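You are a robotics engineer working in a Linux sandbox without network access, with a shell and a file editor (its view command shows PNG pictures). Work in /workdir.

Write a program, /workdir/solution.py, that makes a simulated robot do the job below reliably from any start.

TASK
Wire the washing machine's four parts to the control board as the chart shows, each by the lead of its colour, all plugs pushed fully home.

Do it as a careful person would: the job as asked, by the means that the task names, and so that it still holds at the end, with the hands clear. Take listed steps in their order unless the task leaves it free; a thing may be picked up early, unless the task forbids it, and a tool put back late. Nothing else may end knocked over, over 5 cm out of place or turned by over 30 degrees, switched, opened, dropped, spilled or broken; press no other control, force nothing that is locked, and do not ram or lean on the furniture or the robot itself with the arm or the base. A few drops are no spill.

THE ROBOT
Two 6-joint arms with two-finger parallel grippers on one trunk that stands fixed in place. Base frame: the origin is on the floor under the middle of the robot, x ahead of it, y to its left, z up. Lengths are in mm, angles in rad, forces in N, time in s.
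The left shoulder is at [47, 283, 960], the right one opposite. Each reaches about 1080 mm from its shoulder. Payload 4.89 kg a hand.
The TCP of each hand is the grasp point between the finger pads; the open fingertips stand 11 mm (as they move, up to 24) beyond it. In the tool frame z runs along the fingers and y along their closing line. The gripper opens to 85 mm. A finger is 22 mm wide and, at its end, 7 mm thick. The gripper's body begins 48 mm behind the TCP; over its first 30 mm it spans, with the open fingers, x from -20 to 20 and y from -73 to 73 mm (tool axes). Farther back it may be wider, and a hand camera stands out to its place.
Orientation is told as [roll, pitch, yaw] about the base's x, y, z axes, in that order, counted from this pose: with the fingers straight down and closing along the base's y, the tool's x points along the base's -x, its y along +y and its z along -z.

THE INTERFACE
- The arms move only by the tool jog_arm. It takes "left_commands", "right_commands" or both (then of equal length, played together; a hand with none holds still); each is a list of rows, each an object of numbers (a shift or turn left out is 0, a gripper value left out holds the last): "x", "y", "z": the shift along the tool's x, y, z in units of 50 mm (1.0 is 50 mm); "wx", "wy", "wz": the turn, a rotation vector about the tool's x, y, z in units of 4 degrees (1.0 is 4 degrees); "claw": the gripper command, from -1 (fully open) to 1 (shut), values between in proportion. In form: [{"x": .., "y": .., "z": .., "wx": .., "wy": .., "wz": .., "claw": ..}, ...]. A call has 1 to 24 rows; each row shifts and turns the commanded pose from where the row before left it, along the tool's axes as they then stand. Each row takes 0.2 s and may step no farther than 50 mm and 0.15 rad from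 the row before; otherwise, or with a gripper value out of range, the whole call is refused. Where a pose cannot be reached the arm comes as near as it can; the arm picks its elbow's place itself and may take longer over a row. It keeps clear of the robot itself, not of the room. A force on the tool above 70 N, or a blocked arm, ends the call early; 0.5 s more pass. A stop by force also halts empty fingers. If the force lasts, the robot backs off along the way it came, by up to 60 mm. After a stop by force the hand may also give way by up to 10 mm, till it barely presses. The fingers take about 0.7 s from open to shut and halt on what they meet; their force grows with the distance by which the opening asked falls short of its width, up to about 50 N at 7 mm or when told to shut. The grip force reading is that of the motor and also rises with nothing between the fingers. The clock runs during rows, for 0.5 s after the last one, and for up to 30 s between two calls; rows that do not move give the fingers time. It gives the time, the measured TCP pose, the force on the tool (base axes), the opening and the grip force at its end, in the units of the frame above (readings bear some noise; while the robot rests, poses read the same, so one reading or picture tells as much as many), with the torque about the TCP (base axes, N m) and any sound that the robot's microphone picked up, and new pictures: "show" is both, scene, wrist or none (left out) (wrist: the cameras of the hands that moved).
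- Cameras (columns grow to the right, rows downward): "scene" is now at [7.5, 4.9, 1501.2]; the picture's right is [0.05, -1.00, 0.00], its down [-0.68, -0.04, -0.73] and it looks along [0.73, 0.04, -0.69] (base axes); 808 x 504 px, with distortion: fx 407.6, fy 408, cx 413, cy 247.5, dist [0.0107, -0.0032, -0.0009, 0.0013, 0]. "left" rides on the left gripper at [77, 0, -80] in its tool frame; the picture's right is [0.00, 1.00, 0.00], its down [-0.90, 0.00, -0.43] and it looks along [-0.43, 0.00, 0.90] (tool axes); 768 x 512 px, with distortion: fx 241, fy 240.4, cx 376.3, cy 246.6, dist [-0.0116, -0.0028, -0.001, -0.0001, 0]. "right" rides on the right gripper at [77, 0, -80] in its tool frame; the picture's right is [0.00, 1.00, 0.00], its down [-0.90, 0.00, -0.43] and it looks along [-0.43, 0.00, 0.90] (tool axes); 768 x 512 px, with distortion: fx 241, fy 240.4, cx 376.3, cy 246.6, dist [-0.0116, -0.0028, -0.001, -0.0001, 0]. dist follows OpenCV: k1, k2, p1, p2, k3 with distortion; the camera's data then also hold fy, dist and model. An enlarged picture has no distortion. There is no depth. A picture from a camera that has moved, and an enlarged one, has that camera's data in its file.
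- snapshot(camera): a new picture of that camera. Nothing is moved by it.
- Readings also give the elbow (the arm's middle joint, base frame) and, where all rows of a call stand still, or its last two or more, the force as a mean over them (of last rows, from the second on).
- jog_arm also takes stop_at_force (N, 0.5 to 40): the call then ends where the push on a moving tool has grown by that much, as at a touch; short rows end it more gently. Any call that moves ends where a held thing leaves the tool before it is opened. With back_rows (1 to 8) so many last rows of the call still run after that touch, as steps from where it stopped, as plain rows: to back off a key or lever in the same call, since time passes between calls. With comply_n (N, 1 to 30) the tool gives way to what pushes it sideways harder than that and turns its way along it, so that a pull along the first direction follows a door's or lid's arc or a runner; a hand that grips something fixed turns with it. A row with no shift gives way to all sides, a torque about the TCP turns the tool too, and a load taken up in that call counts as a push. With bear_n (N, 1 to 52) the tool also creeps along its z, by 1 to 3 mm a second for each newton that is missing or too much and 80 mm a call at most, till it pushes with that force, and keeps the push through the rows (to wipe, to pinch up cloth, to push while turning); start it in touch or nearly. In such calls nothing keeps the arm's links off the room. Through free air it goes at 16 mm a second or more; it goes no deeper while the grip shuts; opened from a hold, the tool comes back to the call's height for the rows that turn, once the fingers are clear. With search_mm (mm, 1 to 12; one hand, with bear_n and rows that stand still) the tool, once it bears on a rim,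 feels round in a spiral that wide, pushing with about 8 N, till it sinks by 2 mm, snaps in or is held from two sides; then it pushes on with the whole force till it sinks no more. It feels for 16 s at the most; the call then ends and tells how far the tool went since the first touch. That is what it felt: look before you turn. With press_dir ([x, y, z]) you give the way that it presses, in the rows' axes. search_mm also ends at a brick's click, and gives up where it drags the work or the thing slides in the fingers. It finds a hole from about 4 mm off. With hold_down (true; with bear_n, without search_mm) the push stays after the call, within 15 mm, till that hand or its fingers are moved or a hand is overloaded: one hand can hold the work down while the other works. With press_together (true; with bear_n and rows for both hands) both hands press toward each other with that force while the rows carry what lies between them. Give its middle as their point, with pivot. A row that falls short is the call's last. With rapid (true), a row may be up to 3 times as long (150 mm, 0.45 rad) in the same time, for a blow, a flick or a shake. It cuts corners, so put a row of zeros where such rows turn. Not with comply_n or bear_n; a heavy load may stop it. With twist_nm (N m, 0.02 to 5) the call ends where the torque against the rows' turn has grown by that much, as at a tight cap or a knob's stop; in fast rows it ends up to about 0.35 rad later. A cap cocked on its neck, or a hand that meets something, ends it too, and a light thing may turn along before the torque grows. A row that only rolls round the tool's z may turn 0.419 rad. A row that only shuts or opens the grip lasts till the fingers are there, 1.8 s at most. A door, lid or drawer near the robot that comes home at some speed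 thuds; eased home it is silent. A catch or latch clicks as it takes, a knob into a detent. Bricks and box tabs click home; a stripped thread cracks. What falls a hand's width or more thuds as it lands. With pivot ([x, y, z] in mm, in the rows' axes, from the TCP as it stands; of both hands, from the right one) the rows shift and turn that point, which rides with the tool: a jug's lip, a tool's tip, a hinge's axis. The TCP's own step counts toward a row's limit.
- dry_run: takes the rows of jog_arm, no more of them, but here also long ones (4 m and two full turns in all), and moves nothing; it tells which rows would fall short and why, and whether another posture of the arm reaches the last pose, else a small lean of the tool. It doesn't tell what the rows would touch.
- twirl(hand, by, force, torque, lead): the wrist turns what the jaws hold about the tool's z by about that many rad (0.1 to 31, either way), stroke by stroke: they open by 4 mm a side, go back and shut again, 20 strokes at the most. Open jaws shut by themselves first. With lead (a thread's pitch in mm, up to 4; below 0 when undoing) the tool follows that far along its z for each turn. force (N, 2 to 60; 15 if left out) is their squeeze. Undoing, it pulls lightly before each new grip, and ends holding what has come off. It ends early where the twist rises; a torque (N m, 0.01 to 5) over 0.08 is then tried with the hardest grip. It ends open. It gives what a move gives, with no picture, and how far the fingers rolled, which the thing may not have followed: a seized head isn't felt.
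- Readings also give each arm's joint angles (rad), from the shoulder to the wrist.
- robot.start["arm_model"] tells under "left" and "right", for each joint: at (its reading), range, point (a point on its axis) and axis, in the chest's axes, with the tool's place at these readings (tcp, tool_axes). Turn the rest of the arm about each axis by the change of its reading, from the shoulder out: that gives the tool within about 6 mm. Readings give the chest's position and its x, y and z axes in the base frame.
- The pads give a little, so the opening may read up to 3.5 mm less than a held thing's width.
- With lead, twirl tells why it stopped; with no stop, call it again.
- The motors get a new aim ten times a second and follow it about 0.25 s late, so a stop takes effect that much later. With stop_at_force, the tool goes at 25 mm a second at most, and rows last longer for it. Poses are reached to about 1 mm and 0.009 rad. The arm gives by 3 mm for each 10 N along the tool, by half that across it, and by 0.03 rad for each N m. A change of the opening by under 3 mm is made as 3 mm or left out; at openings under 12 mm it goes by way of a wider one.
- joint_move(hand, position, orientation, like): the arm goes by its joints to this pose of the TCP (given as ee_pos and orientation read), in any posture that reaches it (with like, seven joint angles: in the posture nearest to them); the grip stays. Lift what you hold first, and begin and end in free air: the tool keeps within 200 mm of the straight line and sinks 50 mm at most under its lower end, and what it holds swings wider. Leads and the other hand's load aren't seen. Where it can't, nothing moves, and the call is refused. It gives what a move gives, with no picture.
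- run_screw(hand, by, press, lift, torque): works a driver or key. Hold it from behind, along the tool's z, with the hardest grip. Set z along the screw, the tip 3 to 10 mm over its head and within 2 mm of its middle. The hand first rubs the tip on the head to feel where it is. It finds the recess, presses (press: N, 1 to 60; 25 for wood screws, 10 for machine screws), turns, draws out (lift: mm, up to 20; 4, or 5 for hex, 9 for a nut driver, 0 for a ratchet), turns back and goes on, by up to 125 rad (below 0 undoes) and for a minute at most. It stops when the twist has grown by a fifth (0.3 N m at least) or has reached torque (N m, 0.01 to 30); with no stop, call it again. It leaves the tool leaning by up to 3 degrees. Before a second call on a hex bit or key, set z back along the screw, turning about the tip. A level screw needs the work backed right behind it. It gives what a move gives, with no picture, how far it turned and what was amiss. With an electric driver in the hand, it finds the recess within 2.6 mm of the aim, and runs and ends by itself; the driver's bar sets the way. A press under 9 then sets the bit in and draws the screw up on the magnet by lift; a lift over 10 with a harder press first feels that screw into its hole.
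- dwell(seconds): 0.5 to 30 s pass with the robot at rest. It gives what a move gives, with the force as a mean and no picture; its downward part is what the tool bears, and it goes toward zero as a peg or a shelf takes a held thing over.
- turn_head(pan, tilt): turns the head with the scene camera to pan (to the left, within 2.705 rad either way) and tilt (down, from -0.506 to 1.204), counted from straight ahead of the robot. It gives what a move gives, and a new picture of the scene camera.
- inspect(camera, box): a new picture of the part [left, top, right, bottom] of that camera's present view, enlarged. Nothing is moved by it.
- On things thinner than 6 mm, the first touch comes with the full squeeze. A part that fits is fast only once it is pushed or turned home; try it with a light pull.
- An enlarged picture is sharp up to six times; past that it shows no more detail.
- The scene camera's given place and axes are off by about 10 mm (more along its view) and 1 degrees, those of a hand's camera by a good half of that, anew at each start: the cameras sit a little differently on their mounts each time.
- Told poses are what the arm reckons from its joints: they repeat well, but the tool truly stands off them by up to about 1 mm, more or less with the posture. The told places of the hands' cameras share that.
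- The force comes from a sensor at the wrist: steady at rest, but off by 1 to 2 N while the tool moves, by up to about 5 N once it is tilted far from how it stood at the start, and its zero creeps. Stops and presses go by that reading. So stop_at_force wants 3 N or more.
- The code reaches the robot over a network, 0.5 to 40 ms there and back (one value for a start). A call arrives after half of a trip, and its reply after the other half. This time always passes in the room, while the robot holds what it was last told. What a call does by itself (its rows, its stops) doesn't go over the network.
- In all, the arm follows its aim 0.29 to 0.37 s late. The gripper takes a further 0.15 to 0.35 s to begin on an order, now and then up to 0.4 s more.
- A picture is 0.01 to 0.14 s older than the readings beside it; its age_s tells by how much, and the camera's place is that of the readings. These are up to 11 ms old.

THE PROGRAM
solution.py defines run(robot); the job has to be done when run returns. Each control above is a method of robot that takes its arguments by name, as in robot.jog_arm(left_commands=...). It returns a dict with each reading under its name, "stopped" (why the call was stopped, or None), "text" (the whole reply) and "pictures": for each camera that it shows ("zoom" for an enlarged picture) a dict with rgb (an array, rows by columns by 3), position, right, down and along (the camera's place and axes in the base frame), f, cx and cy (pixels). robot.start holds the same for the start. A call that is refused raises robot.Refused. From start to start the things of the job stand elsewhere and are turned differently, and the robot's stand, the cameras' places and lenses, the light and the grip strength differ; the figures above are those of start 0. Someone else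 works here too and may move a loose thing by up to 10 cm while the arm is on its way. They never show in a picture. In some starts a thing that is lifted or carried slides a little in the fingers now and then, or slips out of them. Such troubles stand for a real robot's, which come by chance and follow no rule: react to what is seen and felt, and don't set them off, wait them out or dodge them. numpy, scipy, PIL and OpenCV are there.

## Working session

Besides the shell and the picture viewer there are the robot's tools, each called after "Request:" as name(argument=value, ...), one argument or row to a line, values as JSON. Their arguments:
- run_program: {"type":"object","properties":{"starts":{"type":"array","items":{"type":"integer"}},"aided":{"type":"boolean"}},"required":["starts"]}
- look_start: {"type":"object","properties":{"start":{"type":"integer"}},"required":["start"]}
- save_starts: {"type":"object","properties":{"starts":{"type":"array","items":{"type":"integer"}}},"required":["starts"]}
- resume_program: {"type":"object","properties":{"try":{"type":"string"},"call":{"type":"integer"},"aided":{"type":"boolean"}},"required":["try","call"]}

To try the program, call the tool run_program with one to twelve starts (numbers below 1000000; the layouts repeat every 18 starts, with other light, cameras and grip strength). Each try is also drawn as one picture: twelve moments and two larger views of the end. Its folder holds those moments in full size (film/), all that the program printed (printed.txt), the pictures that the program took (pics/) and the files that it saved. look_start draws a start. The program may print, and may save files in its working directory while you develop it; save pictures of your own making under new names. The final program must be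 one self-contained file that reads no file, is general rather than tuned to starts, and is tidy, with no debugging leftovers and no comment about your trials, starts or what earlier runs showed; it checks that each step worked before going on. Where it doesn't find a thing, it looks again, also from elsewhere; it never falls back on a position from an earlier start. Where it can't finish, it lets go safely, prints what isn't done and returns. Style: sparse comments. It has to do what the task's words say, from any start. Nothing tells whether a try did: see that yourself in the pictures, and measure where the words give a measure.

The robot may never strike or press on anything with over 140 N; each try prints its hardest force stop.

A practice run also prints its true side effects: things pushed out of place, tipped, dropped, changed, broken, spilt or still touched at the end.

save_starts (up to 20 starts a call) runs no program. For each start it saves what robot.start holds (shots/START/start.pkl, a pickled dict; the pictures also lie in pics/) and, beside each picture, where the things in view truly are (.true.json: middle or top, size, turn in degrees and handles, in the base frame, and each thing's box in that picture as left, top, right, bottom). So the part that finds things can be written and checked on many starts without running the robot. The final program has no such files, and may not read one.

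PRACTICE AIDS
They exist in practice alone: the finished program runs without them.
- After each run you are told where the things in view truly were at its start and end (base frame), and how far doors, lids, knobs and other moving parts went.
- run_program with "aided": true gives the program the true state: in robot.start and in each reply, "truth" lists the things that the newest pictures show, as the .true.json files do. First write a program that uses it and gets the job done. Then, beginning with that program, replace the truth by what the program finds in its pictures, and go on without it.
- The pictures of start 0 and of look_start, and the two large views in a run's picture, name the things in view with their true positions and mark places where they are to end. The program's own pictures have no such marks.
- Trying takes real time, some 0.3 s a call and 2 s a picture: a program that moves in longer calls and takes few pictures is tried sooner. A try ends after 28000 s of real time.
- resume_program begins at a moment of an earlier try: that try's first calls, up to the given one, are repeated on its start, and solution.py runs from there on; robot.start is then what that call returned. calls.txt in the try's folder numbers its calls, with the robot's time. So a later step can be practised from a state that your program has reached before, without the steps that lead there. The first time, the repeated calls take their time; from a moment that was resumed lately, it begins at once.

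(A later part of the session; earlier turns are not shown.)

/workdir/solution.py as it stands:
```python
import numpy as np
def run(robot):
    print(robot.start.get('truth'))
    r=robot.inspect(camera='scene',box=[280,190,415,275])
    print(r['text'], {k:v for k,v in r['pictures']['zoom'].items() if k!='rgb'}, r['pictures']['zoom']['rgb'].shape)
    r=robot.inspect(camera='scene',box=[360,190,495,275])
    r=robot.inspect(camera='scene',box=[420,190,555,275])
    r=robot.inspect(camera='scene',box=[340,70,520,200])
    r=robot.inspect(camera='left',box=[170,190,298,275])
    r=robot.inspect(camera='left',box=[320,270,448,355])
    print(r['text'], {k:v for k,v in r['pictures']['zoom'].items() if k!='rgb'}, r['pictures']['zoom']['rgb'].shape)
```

Request:
run_program(
  starts=[0],
  aided=true,
)

```text
start 0: the program ran to its end; ended at 0 s after 6 calls; force stops 0; side effects: none; picture: runs/002_start0/film.png
truly, at the start (base frame, mm): red lead middle [753.0, -239.0, 743.0]; red plug middle [736.0, -63.0, 747.0], turned 6.0 degrees; red plug middle [771.0, -414.0, 747.0], turned -174.0 degrees; blue lead middle [753.0, 346.0, 744.0]; blue plug middle [758.0, 524.0, 747.0], turned 1.0 degrees; blue plug middle [767.0, 171.0, 747.0], turned -179.0 degrees; yellow lead middle [660.0, -119.0, 743.0]; yellow plug middle [640.0, 57.0, 747.0], turned 6.0 degrees; yellow plug middle [679.0, -294.0, 747.0], turned -174.0 degrees; green lead middle [724.0, 189.0, 743.0]; green plug middle [764.0, 361.0, 747.0], turned -13.0 degrees; green plug middle [684.0, 17.0, 747.0], turned 167.0 degrees
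truly, at the end (base frame, mm): red lead middle [753.0, -239.0, 743.0]; red plug middle [736.0, -63.0, 747.0], turned 6.0 degrees; red plug middle [771.0, -414.0, 747.0], turned -174.0 degrees; blue lead middle [753.0, 346.0, 744.0]; blue plug middle [758.0, 524.0, 747.0], turned 1.0 degrees; blue plug middle [767.0, 171.0, 747.0], turned -179.0 degrees; yellow lead middle [660.0, -119.0, 743.0]; yellow plug middle [640.0, 57.0, 747.0], turned 6.0 degrees; yellow plug middle [679.0, -294.0, 747.0], turned -174.0 degrees; green lead middle [724.0, 189.0, 743.0]; green plug middle [764.0, 361.0, 747.0], turned -13.0 degrees; green plug middle [684.0, 17.0, 747.0], turned 167.0 degrees
[{'name': 'red lead', 'centre': [753.0, -239.0, 743.0], 'corners': [[769.0, -394.0, 747.0], [769.0, -394.0, 747.0], [738.0, -83.0, 747.0], [738.0, -83.0, 747.0]], 'top_z': 748.0}, {'name': 'red plug', 'centre': [736.0, -63.0, 747.0], 'size': [18.0, 15.0, 45.0], 'yaw': 6.0, 'tilt': 90, 'foot_top_z': [740.0, 755.0]}, {'name': 'red plug', 'centre': [771.0, -414.0, 747.0], 'size': [18.0, 15.0, 45.0], 'yaw': -174.0, 'tilt': 90, 'foot_top_z': [740.0, 755.0]}, {'name': 'blue lead', 'centre': [753.0, 346.0, 744.0], 'corners': [[766.0, 192.0, 747.0], [766.0, 192.0, 747.0], [759.0, 503.0, 747.0], [759.0, 503.0, 747.0]], 'top_z': 748.0}, {'name': 'blue plug', 'centre': [758.0, 524.0, 747.0], 'size': [18.0, 15.0, 45.0], 'yaw': 1.0, 'tilt': 90, 'foot_top_z': [740.0, 755.0]}, {'name': 'blue plug', 'centre': [767.0, 171.0, 747.0], 'size': [18.0, 15.0, 45.0], 'yaw': -179.0, 'tilt': 90, 'foot_top_z': [740.0, 755.0]}, {'name': 'yellow lead', 'centre': [660.0, -119.0, 743.0], 'corners': [[677.0, -274.0, 747.0], [677.0, -274.0, 747.0], [642.0, 36.0, 747.0], [642.0, 36.0, 747.0]], 'top_z': 748.0}, {'name': 'yellow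 plug', 'centre': [640.0, 57.0, 747.0], 'size': [18.0, 15.0, 45.0], 'yaw': 6.0, 'tilt': 90, 'foot_top_z': [740.0, 755.0]}, {'name': 'yellow plug', 'centre': [679.0, -294.0, 747.0], 'size': [18.0, 15.0, 45.0], 'yaw': -174.0, 'tilt': 90, 'foot_top_z': [740.0, 755.0]}, {'name': 'green lead', 'centre': [724.0, 189.0, 743.0], 'corners': [[689.0, 37.0, 747.0], [760.0, 341.0, 747.0], [760.0, 341.0, 747.0], [689.0, 37.0, 747.0]], 'top_z': 748.0}, {'name': 'green plug', 'centre': [764.0, 361.0, 747.0], 'size': [18.0, 15.0, 45.0], 'yaw': -13.0, 'tilt': 90, 'foot_top_z': [740.0, 755.0]}, {'name': 'green plug', 'centre': [684.0, 17.0, 747.0], 'size': [18.0, 15.0, 45.0], 'yaw': 167.0, 'tilt': 90, 'foot_top_z': [740.0, 755.0]}]
5.96 times; it has an f, cx and cy of its own {'position': array([   7.5,    4.9, 1501.2]), 'right': array([ 0.0523, -0.9986,  0.    ]), 'down': array([-0.6848, -0.0358, -0.7279]), 'along': array([ 0.7269,  0.0381, -0.6857]), 'f': 2431.2, 'cx': 794.8, 'cy': 342.3, 'age_s': 0.085} (507, 808, 3)
5.97 times; it has an f, cx and cy of its own {'position': array([ 514.5,  233.8, 1102.8]), 'right': array([-2.0e-04,  1.0e+00, -1.4e-03]), 'down': array([9.025e-01, 8.000e-04, 4.308e-01]), 'along': array([ 0.4308, -0.0012, -0.9025]), 'f': 1439.0, 'cx': 337.5, 'cy': -140.2, 'age_s': 0.094} (512, 768, 3)
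```

```bash
cd /workdir; ls -R runs | head -60; cat runs/002_start0/calls.txt; python3 -c "
import cv2,numpy as np,glob
fs=sorted(glob.glob('runs/002_start0/pics/*zoom*.png'))
ims=[cv2.resize(cv2.imread(f),(808,507)) for f in fs]
cv2.imwrite('v/a.png',np.vstack([np.hstack(ims[0:2]),np.hstack(ims[2:4]),np.hstack(ims[4:6])]))
"
```

```text
runs:
002_start0

runs/002_start0:
calls.txt
film
film.png
pics
printed.txt
solution.py

runs/002_start0/film:
00_0s.png
01_0s.png
02_0s.png
03_0s.png
04_0s.png
05_0s.png
06_0s.png
07_0s.png
08_0s.png
09_0s.png
10_0s.png
11_0s.png

runs/002_start0/pics:
000_left.json
000_left.png
000_right.json
000_right.png
000_scene.json
000_scene.png
001_zoom.json
001_zoom.png
002_zoom.json
002_zoom.png
003_zoom.json
003_zoom.png
004_zoom.json
004_zoom.png
005_zoom.json
005_zoom.png
006_zoom.json
006_zoom.png
1 0.1 s inspect
2 0.1 s inspect
3 0.1 s inspect
4 0.1 s inspect
5 0.2 s inspect
6 0.2 s inspect
```

View /workdir/v/a.png

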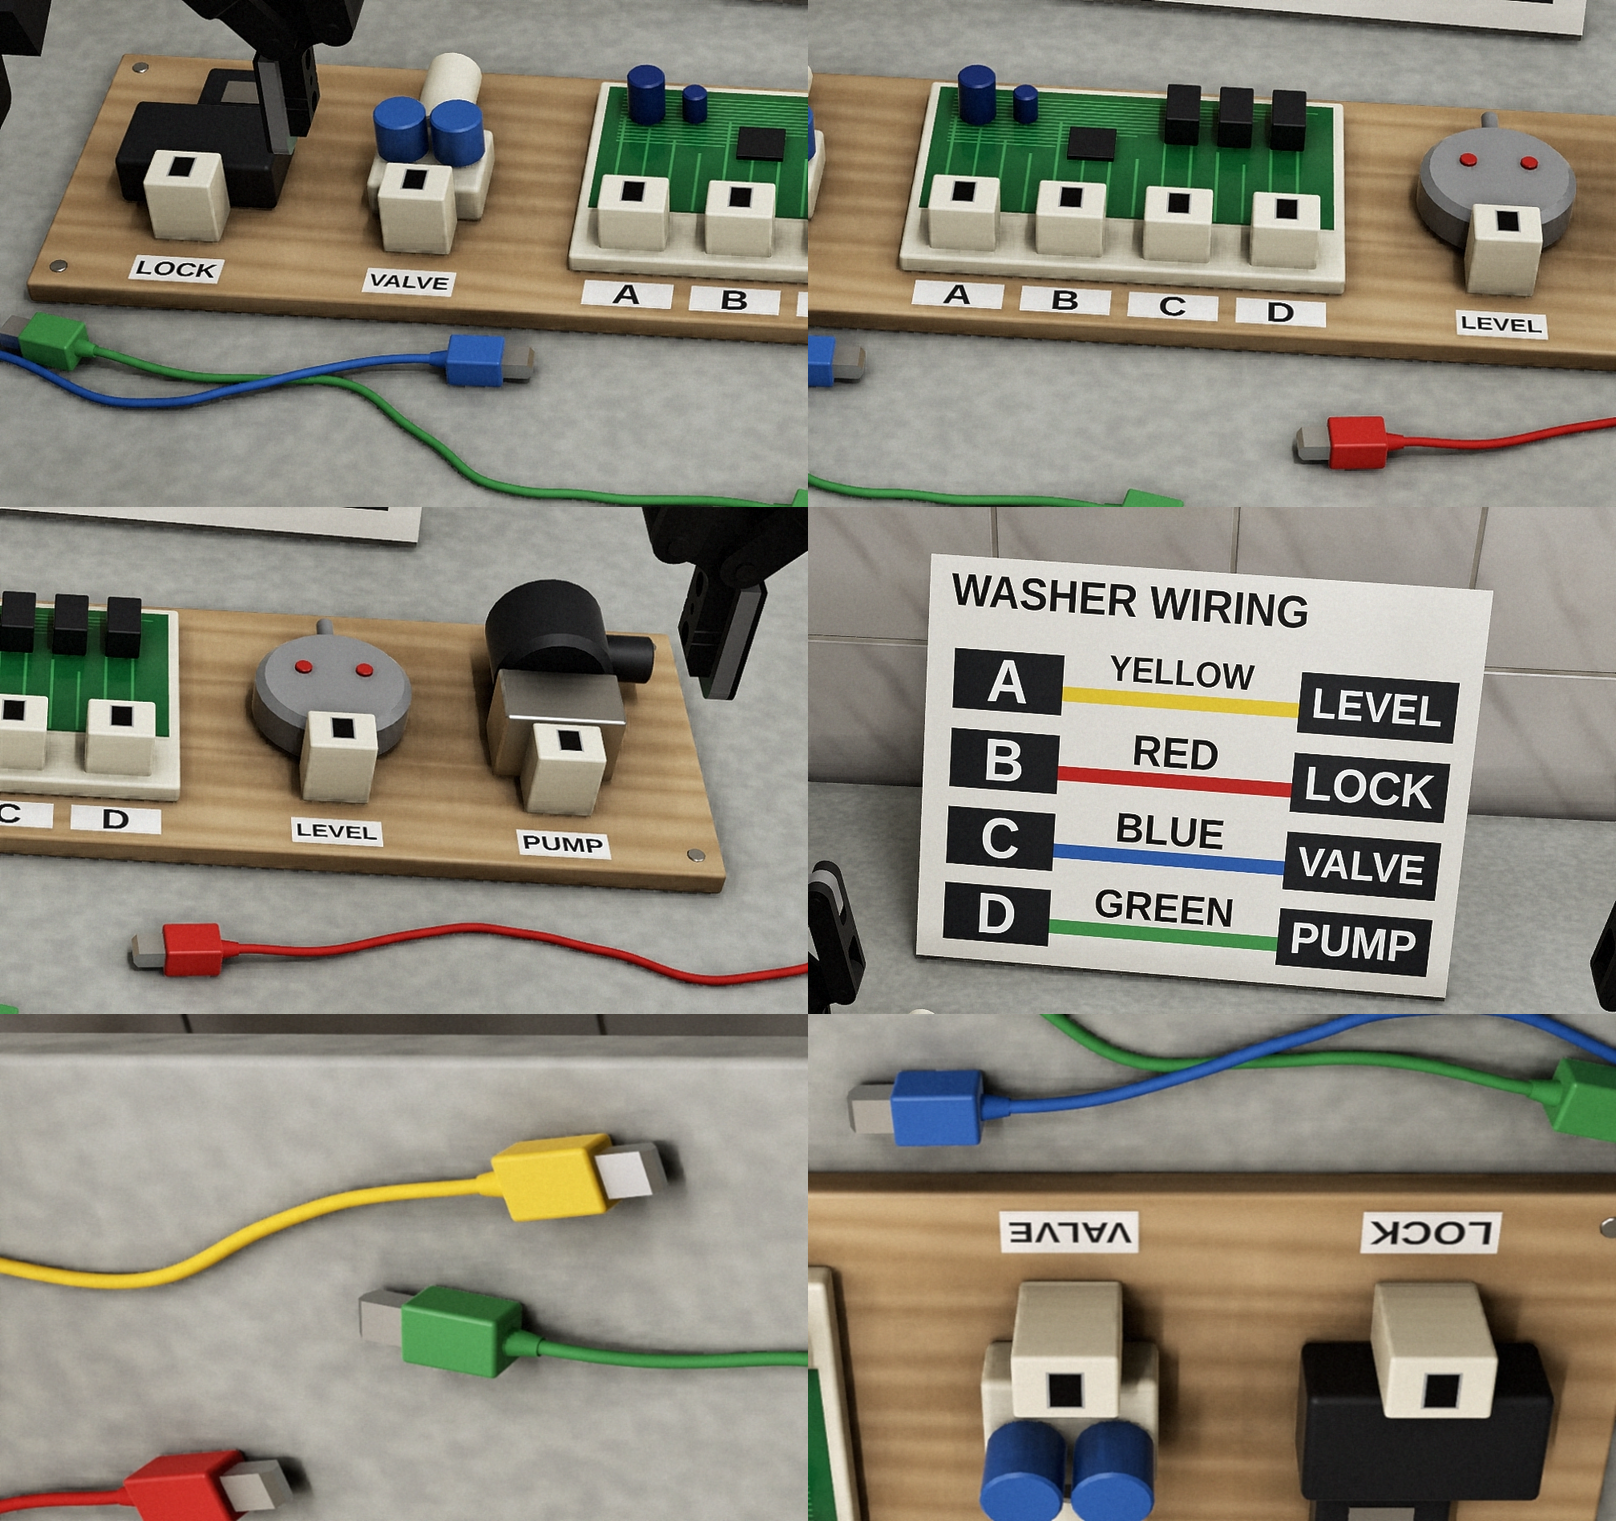

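```bash
cd /workdir; mkdir -p dev; cat > dev/base.py <<'E'
import math, pickle, time
import numpy as np, cv2
from scipy.spatial.transform import Rotation as Rot
R0=np.diag([-1.,1.,-1.])
def rpy2R(o): return Rot.from_euler('xyz',o).as_matrix()@R0
def R2rpy(R): return Rot.from_matrix(R@R0).as_euler('xyz')
def rot(axis,deg):
    a=np.array(axis,float); return Rot.from_rotvec(a/np.linalg.norm(a)*math.radians(deg)).as_matrix()
X,Y,Z=np.eye(3)
class Bot:
    def __init__(s,robot):
        s.r=robot; s.last=robot.start; s.log=[]
    def pose(s,h): return np.array(s.last[h+'_ee_pos'],float),rpy2R(s.last[h+'_orientation'])
    def rows(s,h,p,R,step=40.,turn=0.13,claw=None,frm=None):
        p0,Rs=frm or s.pose(h)
        p=np.array(p,float)
        w=Rot.from_matrix(Rs.T@R).as_rotvec()
        n=max(1,int(math.ceil(max(np.linalg.norm(p-p0)/step,np.linalg.norm(w)/turn))))
        out=[]
        for i in range(n):
            Ri=Rs@Rot.from_rotvec(w*i/n).as_matrix()
            d=Ri.T@(p-p0)/n/50; ww=np.degrees(w/n)/4
            r=dict(x=d[0],y=d[1],z=d[2],wx=ww[0],wy=ww[1],wz=ww[2])
            r={k:float(v) for k,v in r.items()}
            if claw is not None: r['claw']=claw
            out.append(r)
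        return out
    def move(s,h,p,R,step=40.,turn=0.13,claw=None,**kw):
        rows=s.rows(h,p,R,step,turn,claw)
        for i in range(0,len(rows),24):
            s.last=s.r.jog_arm(**{h+'_commands':rows[i:i+24]},**kw)
            if s.last['stopped']: print('STOP',s.last['stopped']); break
        q,Q=s.pose(h)
        print(h,'->',np.round(p,1),'err',np.round(q-p,1),np.round(np.degrees(Rot.from_matrix(Q@R.T).as_rotvec()),2),'F',s.last[h+'_wrist_force'],'t',s.last['clock'],'q',s.last[h+'_joint angles'])
        return s.last
    def claw(s,h,c,n=1,**kw):
        s.last=s.r.jog_arm(**{h+'_commands':[{'claw':c}]*n},**kw)
        print(h,'claw',c,s.last[h+'_opening'],s.last[h+'_finger_force'],s.last[h+'_wrist_force'])
        return s.last
    def zoom_at(s,cam,P,half_px,pic=None):
        pic=pic or s.r.snapshot(camera=cam)['pictures'][cam]
        d=np.array(P,float)-pic['position']
        u=pic['cx']+pic['f']*(d@pic['right'])/(d@pic['along']); v=pic['cy']+pic['f']*(d@pic['down'])/(d@pic['along'])
        H,W=pic['rgb'].shape[:2]
        hx=half_px; hy=half_px*H/W
        u=min(max(u,hx),W-hx); v=min(max(v,hy),H-hy)
        return s.r.inspect(camera=cam,box=[int(u-hx),int(v-hy),int(u+hx),int(v+hy)])
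E
cat > dev/e1.py <<'E'
def run(robot):
    b=Bot(robot)
    print(robot.start['text'])
    r=b.move('left',[850,100,930],R0,show='wrist')
    print(r['text']); print(r.keys())
    p=r['pictures']['left']
    b.zoom_at('left',[850,100,790],64,p)
    b.zoom_at('left',[767,171,747],64,p)
    r=b.move('left',[850,100,870],R0,show='wrist')
    p=r['pictures']['left']
    b.zoom_at('left',[850,100,790],64,p)
    r=b.move('left',[690,60,810],R0,show='wrist')
    p=r['pictures']['left']
    b.zoom_at('left',[640,57,747],64,p)
    r=b.move('left',[640,90,810],rot(Z,90)@R0,show='both')
    p=r['pictures']['left']
    b.zoom_at('left',[640,57,747],64,p)
    b.zoom_at('scene',[640,90,880],100)
    r=b.move('left',[700,200,900],rot(Z,-90)@R0,show='both')
    b.zoom_at('scene',[700,200,960],100)
    r=b.move('left',[640,60,800],rot(Z,-90)@R0,show='both')
    p=r['pictures']['left']
    b.zoom_at('left',[640,57,747],64,p)
E
cat dev/base.py dev/e1.py > solution.py
cat > dev/mont.py <<'E'
import sys,cv2,numpy as np
out,cols,w=sys.argv[1],int(sys.argv[2]),int(sys.argv[3])
ims=[]
for f in sys.argv[4:]:
    im=cv2.imread(f); h=int(w*2/3)
    s=min(w/im.shape[1],h/im.shape[0])
    im=cv2.resize(im,None,fx=s,fy=s,interpolation=cv2.INTER_AREA)
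    c=np.zeros((h,w,3),np.uint8); c[:im.shape[0],:im.shape[1]]=im[:h,:w]
    cv2.putText(c,f.split('/')[-1][:-4],(3,14),0,0.5,(255,0,255),1)
    ims.append(c)
while len(ims)%cols: ims.append(np.zeros_like(ims[0]))
cv2.imwrite(out,np.vstack([np.hstack(ims[i:i+cols]) for i in range(0,len(ims),cols)]))
E
```

```text
(no output)
```

Request:
run_program(
  starts=[0],
  aided=true,
)

```text
start 0: the program ran to its end; ended at 17 s after 17 calls; force stops 0; side effects: none; picture: runs/003_start0/film.png
truly, at the start (base frame, mm): red lead middle [753.0, -239.0, 743.0]; red plug middle [736.0, -63.0, 747.0], turned 6.0 degrees; red plug middle [771.0, -414.0, 747.0], turned -174.0 degrees; blue lead middle [753.0, 346.0, 744.0]; blue plug middle [758.0, 524.0, 747.0], turned 1.0 degrees; blue plug middle [767.0, 171.0, 747.0], turned -179.0 degrees; yellow lead middle [660.0, -119.0, 743.0]; yellow plug middle [640.0, 57.0, 747.0], turned 6.0 degrees; yellow plug middle [679.0, -294.0, 747.0], turned -174.0 degrees; green lead middle [724.0, 189.0, 743.0]; green plug middle [764.0, 361.0, 747.0], turned -13.0 degrees; green plug middle [684.0, 17.0, 747.0], turned 167.0 degrees
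truly, at the end (base frame, mm): red lead middle [753.0, -239.0, 743.0]; red plug middle [736.0, -63.0, 747.0], turned 6.0 degrees; red plug middle [771.0, -414.0, 747.0], turned -174.0 degrees; blue lead middle [753.0, 346.0, 744.0]; blue plug middle [758.0, 524.0, 747.0], turned 1.0 degrees; blue plug middle [767.0, 171.0, 747.0], turned -179.0 degrees; yellow lead middle [660.0, -119.0, 743.0]; yellow plug middle [640.0, 57.0, 747.0], turned 6.0 degrees; yellow plug middle [679.0, -294.0, 747.0], turned -174.0 degrees; green lead middle [724.0, 189.0, 743.0]; green plug middle [764.0, 361.0, 747.0], turned -13.0 degrees; green plug middle [684.0, 17.0, 747.0], turned 167.0 degrees
ight_ee_pos: [517.3, -215.5, 1096.4]
right_orientation: [0.0, 0.0, -0.002]
right_wrist_force: [0.0, 0.0, 0.0]
right_torque: [0.0, 0.0, 0.0]
right_opening: 85.3
right_finger_force: 0.0
right_joint angles: [0.15, -0.016, 0.0, 1.705, 1.691, 1.571, 0.15]
right_elbow: [52.0, -414.0, 1385.0]
chest position: [-0.0, 0.1, 960.1]
chest axes: [[1.0, -0.0004, 0.0], [0.0004, 1.0, 0.0], [0.0, 0.0, 1.0]]
head pan, tilt: [0.052, 0.756]
left -> [850 100 930] err [-0.7 -0.2  0.3] [ 0.    0.11 -0.11] F [0.4, -0.2, 0.8] t 2.3 q [0.227, 0.97, 0.0, 0.67, 1.639, 1.571, 0.225]
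clock: 2.3
left_ee_pos: [849.3, 99.8, 930.3]
left_orientation: [0.0, 0.002, -0.002]
left_wrist_force: [0.4, -0.2, 0.8]
left_torque: [0.01, 0.07, -0.01]
left_opening: 85.3
left_finger_force: 0.1
left_joint angles: [0.227, 0.97, 0.0, 0.67, 1.639, 1.571, 0.225]
left_elbow: [400.0, 334.1, 1200.0]
right_ee_pos: [517.2, -215.6, 1096.5]
right_orientation: [0.0, -0.002, -0.002]
right_wrist_force: [0.2, 0.0, -0.1]
right_torque: [-0.01, 0.02, -0.01]
right_opening: 85.3
right_finger_force: 0.0
right_joint angles: [0.15, -0.016, 0.0, 1.705, 1.691, 1.571, 0.15]
right_elbow: [52.0, -414.0, 1385.0]
left joints allow a turn about the tool's z of: [3.142, -2.793]
chest position: [-0.0, 0.0, 960.1]
chest axes: [[1.0, -0.0001, 0.0], [0.0001, 1.0, 0.0001], [0.0, -0.0001, 1.0]]
head pan, tilt: [0.052, 0.756]
dict_keys(['stopped', 'text', 'clock', 'left_ee_pos', 'left_orientation', 'left_wrist_force', 'left_torque', 'left_opening', 'left_finger_force', 'left_joint angles', 'left_elbow', 'right_ee_pos', 'right_orientation', 'right_wrist_force', 'right_torque', 'right_opening', 'right_finger_force', 'right_joint angles', 'right_elbow', "left joints allow a turn about the tool's z of", 'chest position', 'chest axes', 'head pan, tilt', 'truth', 'pictures'])
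left -> [850 100 870] err [0.9 0.8 0.7] [-0.11  0.   -0.11] F [-0.2, -0.3, 0.4] t 3.5 q [0.225, 1.0, 0.0, 0.768, 1.77, 1.569, 0.223]
left -> [690  60 810] err [-0.3 -0.2 -1.4] [-0.11 -0.29  0.29] F [0.4, -0.4, 0.4] t 5.2 q [0.333, 0.747, 0.0, 1.426, 2.178, 1.571, 0.34]
left -> [640  90 810] err [-0.1 -0.9  0.2] [-0.   -0.11 -0.1 ] F [-0.3, 0.2, -0.6] t 8.6 q [0.318, 0.635, 0.0, 1.628, 2.265, 1.573, 1.887]
left -> [700 200 900] err [ 0.6 -0.6  0.5] [ 0.29  0.11 -0.13] F [-0.7, -0.6, 0.0] t 15.2 q [0.134, 0.539, 0.0, 1.515, 2.051, 1.576, -1.438]
left -> [640  60 800] err [-0.4  0.2  0.1] [ 0.    0.11 -0.13] F [0.0, 1.1, 0.4] t 16.9 q [0.358, 0.677, 0.0, 1.58, 2.255, 1.571, -1.216]
```

```bash
cd /workdir; ls runs/*/pics | grep png | tr '\n' ' '
```

```text
000_left.png 000_right.png 000_scene.png 001_zoom.png 002_zoom.png 003_zoom.png 004_zoom.png 005_zoom.png 006_zoom.png 000_left.png 000_right.png 000_scene.png 001_left.png 002_zoom.png 003_zoom.png 004_left.png 005_zoom.png 006_left.png 008_zoom.png 009_left.png 009_scene.png 010_zoom.png 011_scene.png 012_zoom.png 013_left.png 013_scene.png 014_left.png 014_scene.png 015_scene.png 016_zoom.png 017_left.png 017_scene.png 018_zoom.png 
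```

```bash
cd /workdir/runs/003_start0/pics; python3 ../../../dev/mont.py ../../../v/a.png 2 768 001_left.png 002_zoom.png 003_zoom.png 005_zoom.png 008_zoom.png 010_zoom.png;  python3 ../../../dev/mont.py ../../../v/b.png 2 768 012_zoom.png 016_zoom.png 017_left.png 018_zoom.png
```

```text
(no output)
```

View /workdir/v/a.png

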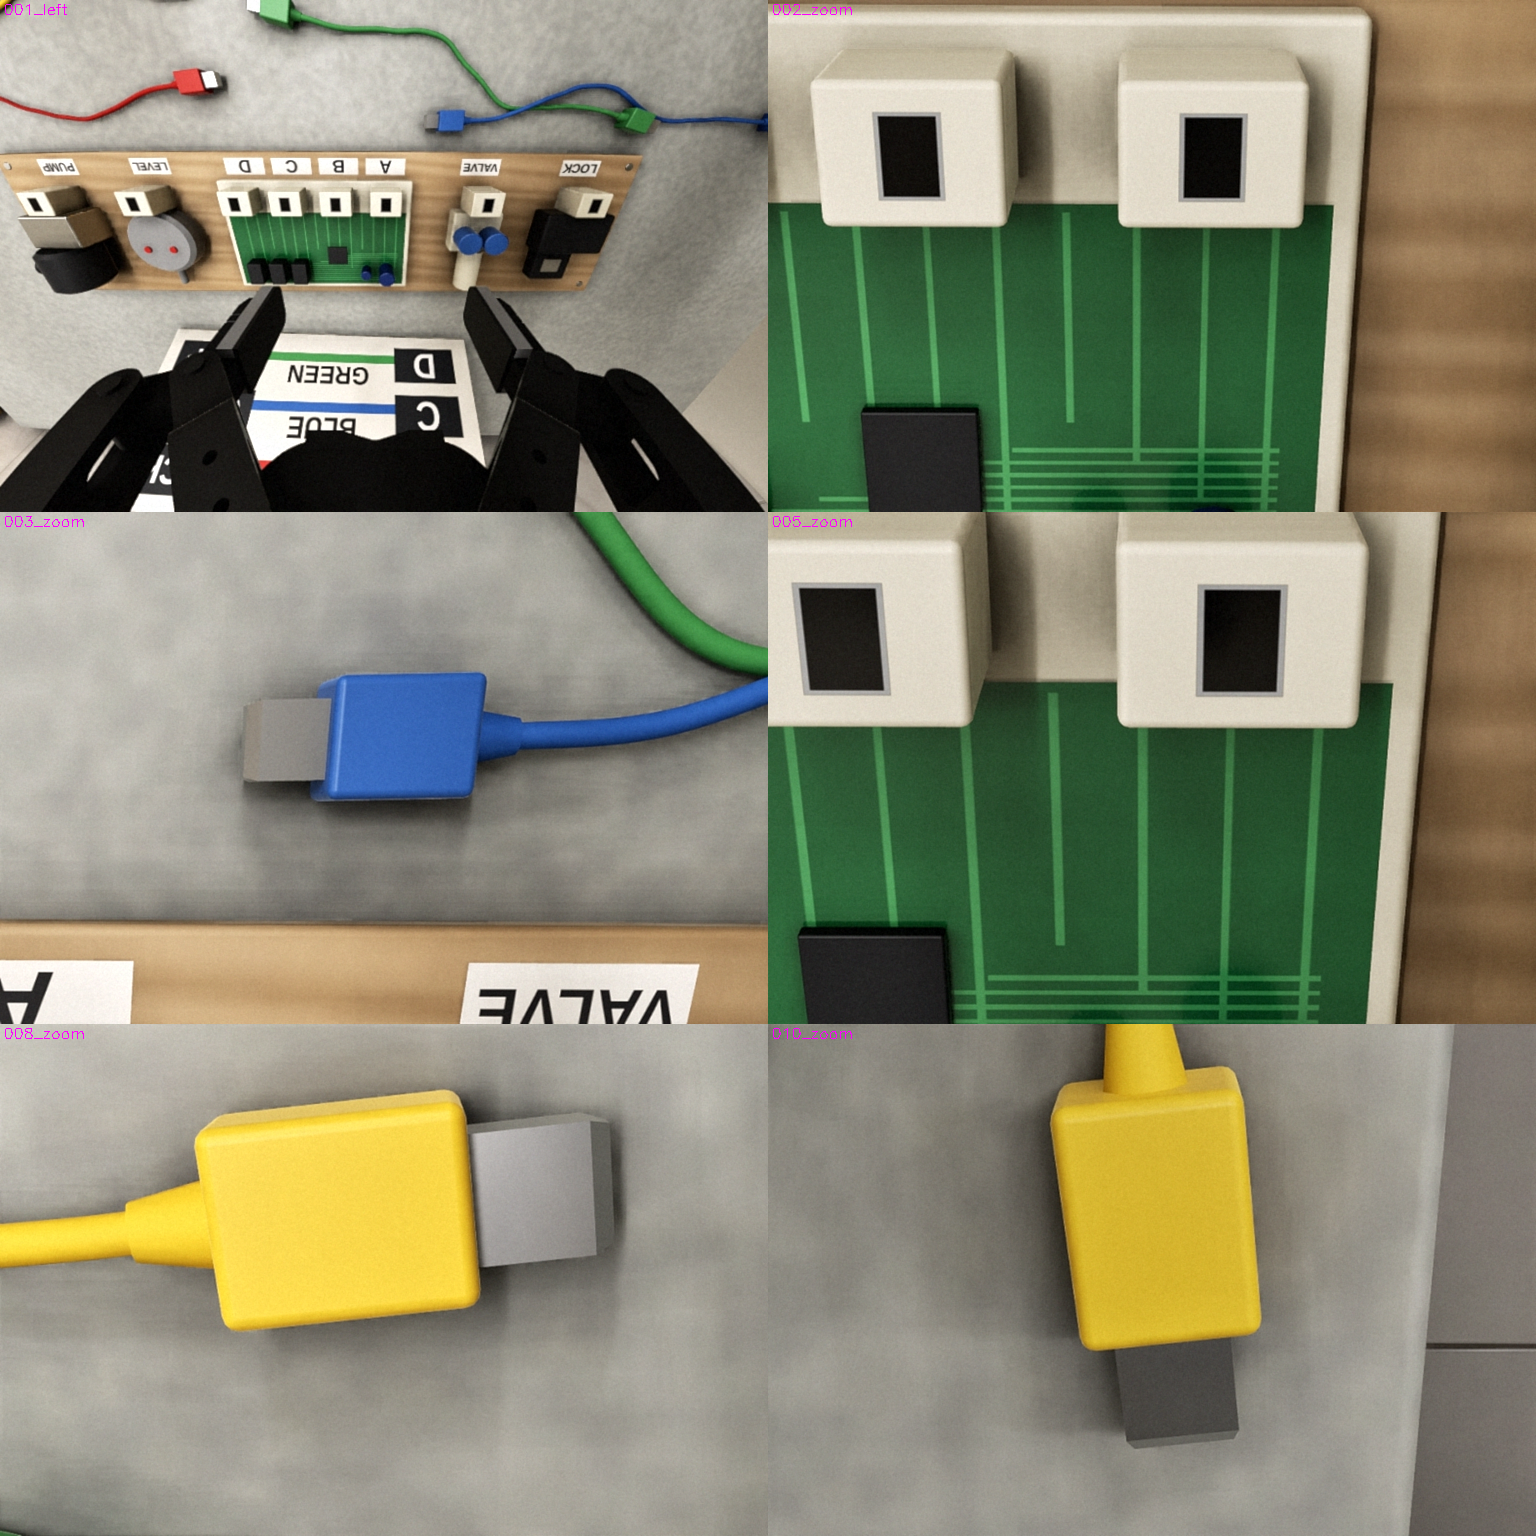

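View /workdir/v/b.png

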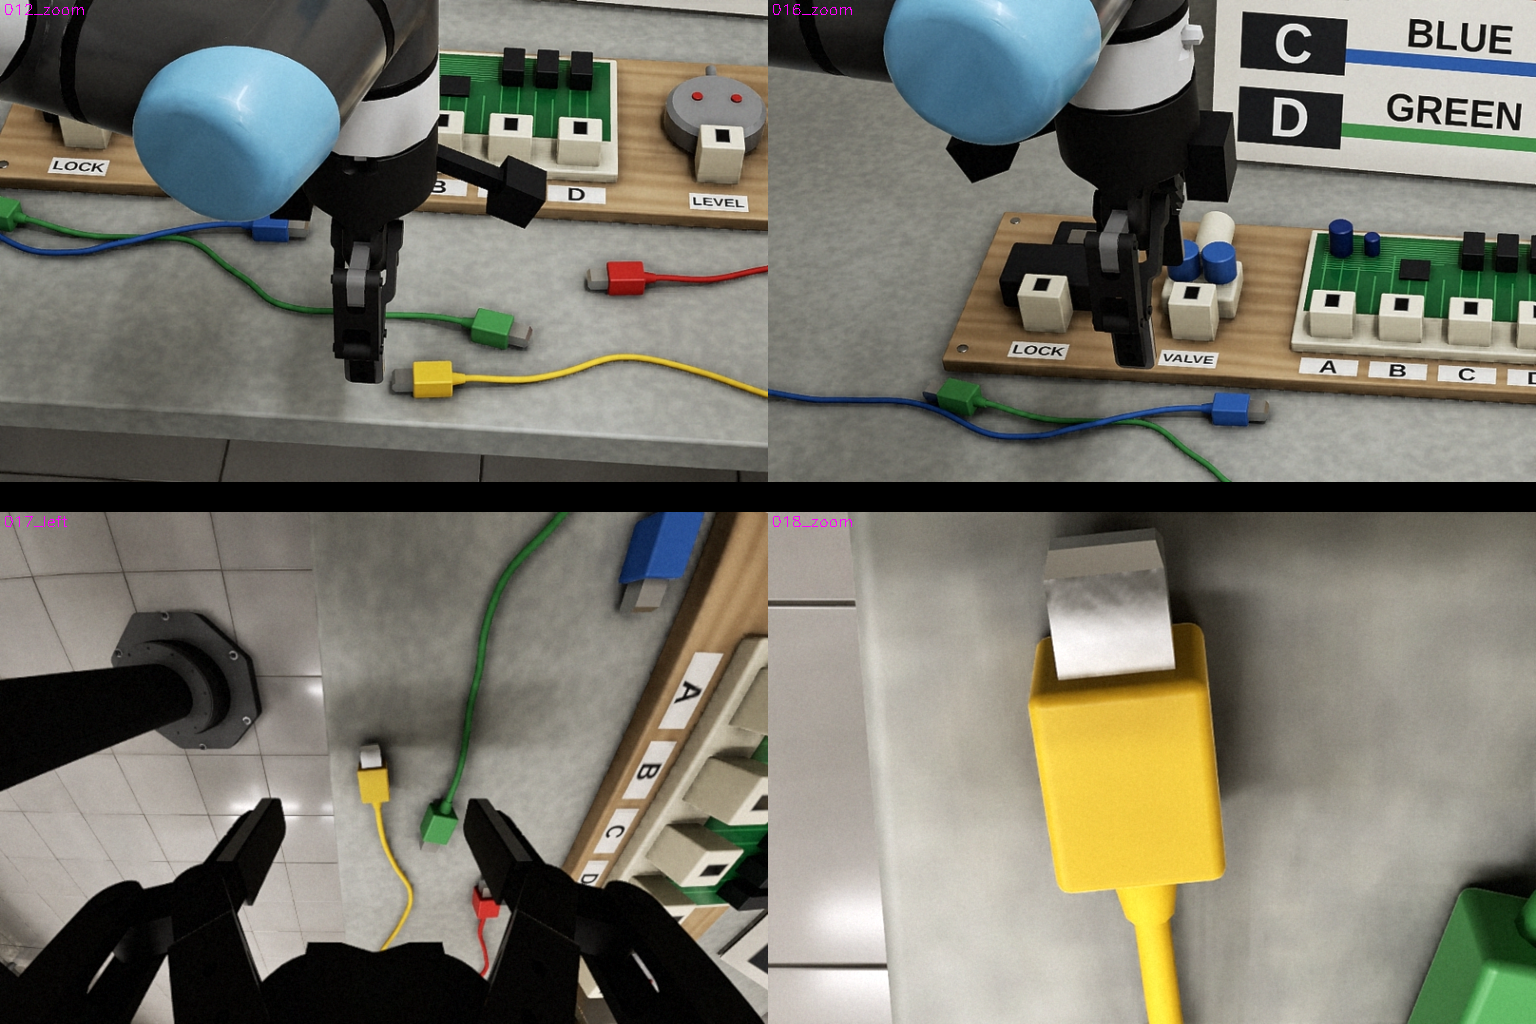

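```bash
cd /workdir; cat > dev/kin.py <<'E'
import numpy as np, pickle, math
from scipy.spatial.transform import Rotation as Rot
class Kin:
    def __init__(s,start,h):
        m=start['arm_model'][h]; k=[0,1,3,4,5,6]
        C=np.array(start['chest axes']).T; c=np.array(start['chest position'])
        s.at=np.array(m['at'])[k]; s.rng=np.array(m['range'])[k]
        s.pt=np.array(m['point'])[k]@C.T+c; s.ax=np.array(m['axis'])[k]@C.T
        s.ax/=np.linalg.norm(s.ax,axis=1)[:,None]
        s.tcp=C@np.array(m['tcp'])+c; s.R=C@np.array(m['tool_axes']).T
    def fk(s,q):
        R=np.eye(3); t=np.zeros(3); P=[];A=[]
        for i in range(6):
            P.append(R@s.pt[i]+t); A.append(R@s.ax[i])
            Ri=Rot.from_rotvec(s.ax[i]*(q[i]-s.at[i])).as_matrix()
            t=t+R@(s.pt[i]-Ri@s.pt[i]); R=R@Ri
        return R@s.tcp+t,R@s.R,np.array(P),np.array(A)
    def ik(s,p,R,q):
        q=q.copy()
        for it in range(60):
            pp,RR,P,A=s.fk(q)
            e=np.r_[p-pp,300*Rot.from_matrix(R@RR.T).as_rotvec()]
            if np.linalg.norm(e)<0.3: return q,True
            J=np.vstack([np.cross(A,pp-P).T,300*A.T])
            d=np.linalg.solve(J.T@J+25*np.eye(6),J.T@e)
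            q=np.clip(q+d*min(1,0.3/np.abs(d).max()),s.rng[:,0],s.rng[:,1])
        return q,False
    def follow(s,q,p,R,n=12):
        p0,Rs,_,_=s.fk(q); w=Rot.from_matrix(R@Rs.T).as_rotvec(); ok=True
        for i in range(1,n+1):
            q,o=s.ik(p0+(p-p0)*i/n,Rot.from_rotvec(w*i/n).as_matrix()@Rs,q); ok&=o
        return q,ok
E
cat > dev/k1.py <<'E'
import sys; sys.path.insert(0,'dev')
from base import *; from kin import *
np.set_printoptions(precision=2,suppress=True,linewidth=160)
st=pickle.load(open('shots/0/start.pkl','rb'))
for h,sg in (('left',1),('right',-1)):
    K=Kin(st,h); print(h); print(K.pt)
    base=rot(Z,-90*sg)@R0
    print('cam dir',base[:,0])
    q0,ok=K.follow(K.at,np.array([700,sg*200,900.]),base); print(q0,ok)
    for a in (45,60):
      for x in (640,740,840):
        for y in (-110,0,200,400,570):
            R=rot(X,a*sg)@base
            q,ok=K.follow(q0,np.array([x,sg*y,749.]),R)
            print('grasp',a,x,y,ok,q,K.fk(q)[2][2:].round(0).tolist())
    for t in (30,):
      for x in (800,860,920):
        for y in (-260,-150,-50,100,300):
            R=rot(X,-t*sg)@base
            q,ok=K.follow(q0,np.array([x,sg*y,830.]),R)
            print('ins',t,x,y,ok,q,K.fk(q)[2][2:].round(0).tolist())
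    break
E
python3 dev/k1.py
```

```text
left
[[  60.17  420.08  960.1 ]
 [  46.71  282.68  960.1 ]
 [ 131.86  406.05 1378.8 ]
 [ 505.15  369.6  1264.8 ]
 [ 492.9   243.2  1264.8 ]
 [ 592.39  233.36 1164.9 ]]
cam dir [-0.  1.  0.]
[ 0.13  0.54  1.52  2.06  1.57 -1.44] True
grasp 45 640 -110 True [ 0.73  1.53  0.04  0.98  2.12 -0.67] [[371.0, 131.0, 977.0], [663.0, -131.0, 976.0], [578.0, -225.0, 976.0], [640.0, -210.0, 850.0]]
grasp 45 640 0 True [ 0.63  1.11  0.93  1.5   2.18 -0.77] [[363.0, 189.0, 1148.0], [646.0, -18.0, 971.0], [571.0, -120.0, 971.0], [640.0, -100.0, 850.0]]
grasp 45 640 200 True [ 0.4   0.86  1.52  2.    2.28 -1.03] [[353.0, 288.0, 1239.0], [604.0, 182.0, 957.0], [554.0, 65.0, 957.0], [640.0, 100.0, 850.0]]
grasp 45 640 400 True [ 0.1   0.77  1.84  2.51  2.35 -1.43] [[353.0, 384.0, 1266.0], [553.0, 365.0, 930.0], [541.0, 239.0, 930.0], [640.0, 300.0, 850.0]]
grasp 45 640 570 True [-0.2   0.8   1.92  2.91  2.34 -1.85] [[359.0, 472.0, 1258.0], [519.0, 504.0, 901.0], [544.0, 380.0, 901.0], [640.0, 470.0, 850.0]]
grasp 45 740 -110 False [ 0.64  1.95  0.03 -1.15  2.21 -0.66] [[371.0, 178.0, 801.0], [658.0, -37.0, 641.0], [582.0, -138.0, 641.0], [537.0, -31.0, 722.0]]
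grasp 45 740 0 True [ 0.57  1.38  0.38  1.26  2.21 -0.84] [[409.0, 190.0, 1040.0], [734.0, -17.0, 967.0], [666.0, -124.0, 967.0], [740.0, -100.0, 850.0]]
grasp 45 740 200 True [ 0.35  1.02  1.18  1.87  2.3  -1.09] [[397.0, 289.0, 1184.0], [695.0, 181.0, 953.0], [651.0, 61.0, 953.0], [740.0, 100.0, 850.0]]
grasp 45 740 400 True [ 0.08  0.91  1.51  2.34  2.35 -1.45] [[393.0, 385.0, 1222.0], [651.0, 364.0, 928.0], [641.0, 237.0, 928.0], [740.0, 300.0, 850.0]]
grasp 45 740 570 True [-0.17  0.91  1.6   2.67  2.34 -1.81] [[393.0, 469.0, 1220.0], [622.0, 508.0, 904.0], [643.0, 382.0, 904.0], [740.0, 470.0, 850.0]]
grasp 45 840 -110 False [ 0.58  1.95  0.03 -1.15  2.27 -0.67] [[385.0, 197.0, 801.0], [683.0, -1.0, 641.0], [613.0, -107.0, 641.0], [566.0, 2.0, 718.0]]
grasp 45 840 0 False [ 0.5   1.95  0.03 -1.15  2.26 -0.83] [[402.0, 223.0, 801.0], [715.0, 50.0, 641.0], [653.0, -61.0, 641.0], [597.0, 43.0, 719.0]]
grasp 45 840 200 True [ 0.31  1.25  0.71  1.66  2.31 -1.14] [[441.0, 290.0, 1096.0], [788.0, 179.0, 949.0], [749.0, 58.0, 949.0], [840.0, 100.0, 850.0]]
grasp 45 840 400 True [ 0.07  1.08  1.12  2.13  2.35 -1.47] [[434.0, 386.0, 1159.0], [750.0, 363.0, 927.0], [741.0, 236.0, 927.0], [840.0, 300.0, 850.0]]
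grasp 45 840 570 True [-0.15  1.07  1.21  2.43  2.35 -1.78] [[431.0, 467.0, 1163.0], [724.0, 510.0, 906.0], [742.0, 385.0, 906.0], [840.0, 470.0, 850.0]]
grasp 60 640 -110 False [ 0.75  1.95  0.03 -1.15  2.27 -0.43] [[343.0, 146.0, 801.0], [605.0, -99.0, 641.0], [518.0, -191.0, 641.0], [489.0, -76.0, 718.0]]
grasp 60 640 0 True [ 0.67  1.29  0.62  1.1   2.32 -0.56] [[376.0, 161.0, 1077.0], [665.0, -68.0, 943.0], [587.0, -167.0, 943.0], [640.0, -123.0, 820.0]]
grasp 60 640 200 True [ 0.45  0.96  1.38  1.7   2.46 -0.8 ] [[371.0, 262.0, 1204.0], [624.0, 139.0, 930.0], [568.0, 25.0, 930.0], [640.0, 77.0, 820.0]]
grasp 60 640 400 True [ 0.16  0.86  1.77  2.36  2.6  -1.26] [[376.0, 362.0, 1239.0], [565.0, 331.0, 897.0], [545.0, 206.0, 897.0], [640.0, 277.0, 820.0]]
grasp 60 640 570 True [-0.13  0.92  1.88  3.02  2.6  -1.83] [[396.0, 457.0, 1218.0], [527.0, 474.0, 848.0], [543.0, 348.0, 848.0], [640.0, 447.0, 820.0]]
grasp 60 740 -110 False [ 0.68  1.95  0.03 -1.15  2.4  -0.47] [[362.0, 167.0, 801.0], [641.0, -58.0, 641.0], [561.0, -157.0, 641.0], [530.0, -36.0, 709.0]]
grasp 60 740 0 False [ 0.6   1.95  0.03 -1.15  2.4  -0.6 ] [[381.0, 191.0, 801.0], [675.0, -12.0, 641.0], [603.0, -117.0, 641.0], [563.0, 0.0, 709.0]]
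grasp 60 740 200 True [ 0.4   1.13  1.03  1.57  2.5  -0.87] [[411.0, 266.0, 1143.0], [712.0, 140.0, 926.0], [663.0, 22.0, 926.0], [740.0, 77.0, 820.0]]
grasp 60 740 400 True [ 0.14  0.99  1.45  2.21  2.6  -1.3 ] [[411.0, 364.0, 1193.0], [661.0, 330.0, 893.0], [644.0, 204.0, 893.0], [740.0, 277.0, 820.0]]
grasp 60 740 570 True [-0.11  1.02  1.56  2.77  2.61 -1.79] [[421.0, 453.0, 1183.0], [628.0, 476.0, 851.0], [642.0, 350.0, 851.0], [740.0, 447.0, 820.0]]
grasp 60 840 -110 False [ 0.62  1.95  0.03 -1.15  2.47 -0.5 ] [[376.0, 184.0, 801.0], [666.0, -25.0, 641.0], [592.0, -128.0, 641.0], [557.0, -6.0, 704.0]]
grasp 60 840 0 False [ 0.54  1.95  0.03 -1.15  2.46 -0.57] [[395.0, 213.0, 801.0], [703.0, 30.0, 641.0], [638.0, -79.0, 641.0], [592.0, 39.0, 704.0]]
grasp 60 840 200 True [ 0.35  1.4   0.46  1.32  2.52 -0.94] [[451.0, 269.0, 1033.0], [803.0, 139.0, 921.0], [759.0, 20.0, 921.0], [840.0, 77.0, 820.0]]
grasp 60 840 400 True [ 0.12  1.17  1.05  2.01  2.61 -1.33] [[447.0, 366.0, 1127.0], [758.0, 328.0, 891.0], [743.0, 202.0, 891.0], [840.0, 277.0, 820.0]]
grasp 60 840 570 True [-0.1   1.17  1.17  2.51  2.61 -1.76] [[450.0, 450.0, 1127.0], [730.0, 477.0, 854.0], [742.0, 351.0, 854.0], [840.0, 447.0, 820.0]]
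ins 30 800 -260 False [ 0.5   1.64  0.03  1.64  1.12 -1.  ] [[429.0, 210.0, 931.0], [770.0, 23.0, 891.0], [709.0, -89.0, 891.0], [773.0, -174.0, 798.0]]
ins 30 800 -150 True [ 0.39  1.13  0.75  2.1   1.09 -1.13] [[413.0, 267.0, 1140.0], [758.0, 126.0, 1018.0], [710.0, 8.0, 1018.0], [800.0, -79.0, 953.0]]
ins 30 800 -50 True [ 0.28  0.99  1.03  2.17  1.07 -1.25] [[400.0, 317.0, 1194.0], [740.0, 220.0, 1024.0], [705.0, 98.0, 1024.0], [800.0, 21.0, 953.0]]
ins 30 800 100 True [ 0.09  0.85  1.27  2.17  1.05 -1.47] [[378.0, 385.0, 1240.0], [711.0, 356.0, 1035.0], [700.0, 230.0, 1035.0], [800.0, 171.0, 953.0]]
ins 30 800 300 True [-0.18  0.78  1.36  2.04  1.06 -1.78] [[355.0, 468.0, 1262.0], [679.0, 528.0, 1050.0], [702.0, 403.0, 1050.0], [800.0, 371.0, 953.0]]
ins 30 860 -260 False [ 0.47  1.74  0.03  1.4   1.11 -1.04] [[430.0, 223.0, 890.0], [772.0, 49.0, 811.0], [715.0, -65.0, 811.0], [748.0, -132.0, 692.0]]
ins 30 860 -150 True [ 0.36  1.39  0.23  1.82  1.08 -1.16] [[448.0, 264.0, 1037.0], [814.0, 125.0, 1019.0], [769.0, 6.0, 1019.0], [860.0, -79.0, 953.0]]
ins 30 860 -50 True [ 0.26  1.15  0.71  2.    1.07 -1.28] [[433.0, 315.0, 1135.0], [797.0, 219.0, 1025.0], [764.0, 96.0, 1025.0], [860.0, 21.0, 953.0]]
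ins 30 860 100 True [ 0.08  0.99  1.    2.03  1.05 -1.48] [[413.0, 385.0, 1194.0], [771.0, 356.0, 1035.0], [761.0, 229.0, 1035.0], [860.0, 171.0, 953.0]]
ins 30 860 300 True [-0.17  0.91  1.11  1.92  1.06 -1.77] [[393.0, 470.0, 1220.0], [740.0, 529.0, 1049.0], [762.0, 404.0, 1049.0], [860.0, 371.0, 953.0]]
ins 30 920 -260 False [ 0.44  1.95  0.03 -0.47  1.09 -1.05] [[414.0, 247.0, 801.0], [739.0, 95.0, 641.0], [685.0, -20.0, 641.0], [544.0, -5.0, 647.0]]
ins 30 920 -150 False [ 0.34  1.73  0.03  1.34  1.08 -1.18] [[453.0, 272.0, 895.0], [816.0, 143.0, 821.0], [773.0, 24.0, 821.0], [809.0, -39.0, 700.0]]
ins 30 920 -50 False [ 0.24  1.43  0.11  1.68  1.06 -1.29] [[467.0, 313.0, 1018.0], [848.0, 220.0, 1027.0], [818.0, 96.0, 1027.0], [914.0, 23.0, 954.0]]
ins 30 920 100 True [ 0.07  1.17  0.64  1.85  1.05 -1.48] [[450.0, 384.0, 1126.0], [830.0, 355.0, 1035.0], [820.0, 229.0, 1035.0], [920.0, 171.0, 953.0]]
ins 30 920 300 True [-0.16  1.08  0.78  1.77  1.05 -1.75] [[431.0, 472.0, 1161.0], [802.0, 531.0, 1049.0], [822.0, 405.0, 1049.0], [920.0, 371.0, 953.0]]
```

```bash
cd /workdir; cat > dev/e2.py <<'E'
def grasp_pose(c,n,a,back=12.,clear=1.):
    # c: body centre, n: nose direction
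    n=np.array(n,float); a=math.radians(a)
    z=n*math.sin(a)-Z*math.cos(a); x=n*math.cos(a)+Z*math.sin(a)
    R=np.c_[x,np.cross(z,x),z]
    corner=np.array([c[0],c[1],740+clear])+n*(11.5-back)
    return corner+11*x-23.5*z,R
def run(robot):
    b=Bot(robot)
    yaw=math.radians(1); n=np.array([-math.sin(yaw),math.cos(yaw),0]); c=np.array([758,524,747.5])-2*n
    p,R=grasp_pose(c,n,60)
    print(p)
    b.move('left',[740,480,900],rot(Z,-90)@R0,claw=0.1)
    b.move('left',p+[0,0,50],R,show='both')
    b.move('right',[700,-50,900],rot(Z,0)@R0,show='both')
    b.move('left',p,R,stop_at_force=6,show='both')
    b.zoom_at('left',c,64)
    b.zoom_at('scene',c,100)
    r=b.claw('left',1,show='both'); print(r['text'])
    b.zoom_at('left',c,64)
    b.zoom_at('scene',c,70)
    b.move('left',p+[0,0,60],R,show='both')
    b.zoom_at('left',c+[0,0,60],64)
    b.move('left',p+[0,-50,150],R,show='both')
    R2=rot(X,-90)@R
    b.move('left',p+[0,-80,150],R2,show='both')
    b.zoom_at('scene',p+[0,-180,100],150)
    b.move('left',[780,300,850],R2,show='both')
    b.zoom_at('scene',[780,250,800],150)
    b.move('left',[700,200,1000],R2,show='both')
    b.zoom_at('scene',[700,200,900],150)
    b.move('left',[700,200,1120],R2,show='both')
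    b.zoom_at('scene',[700,200,950],200)
    print(b.last['truth'])
E
cat dev/base.py dev/e2.py > solution.py
```

```text
(no output)
```

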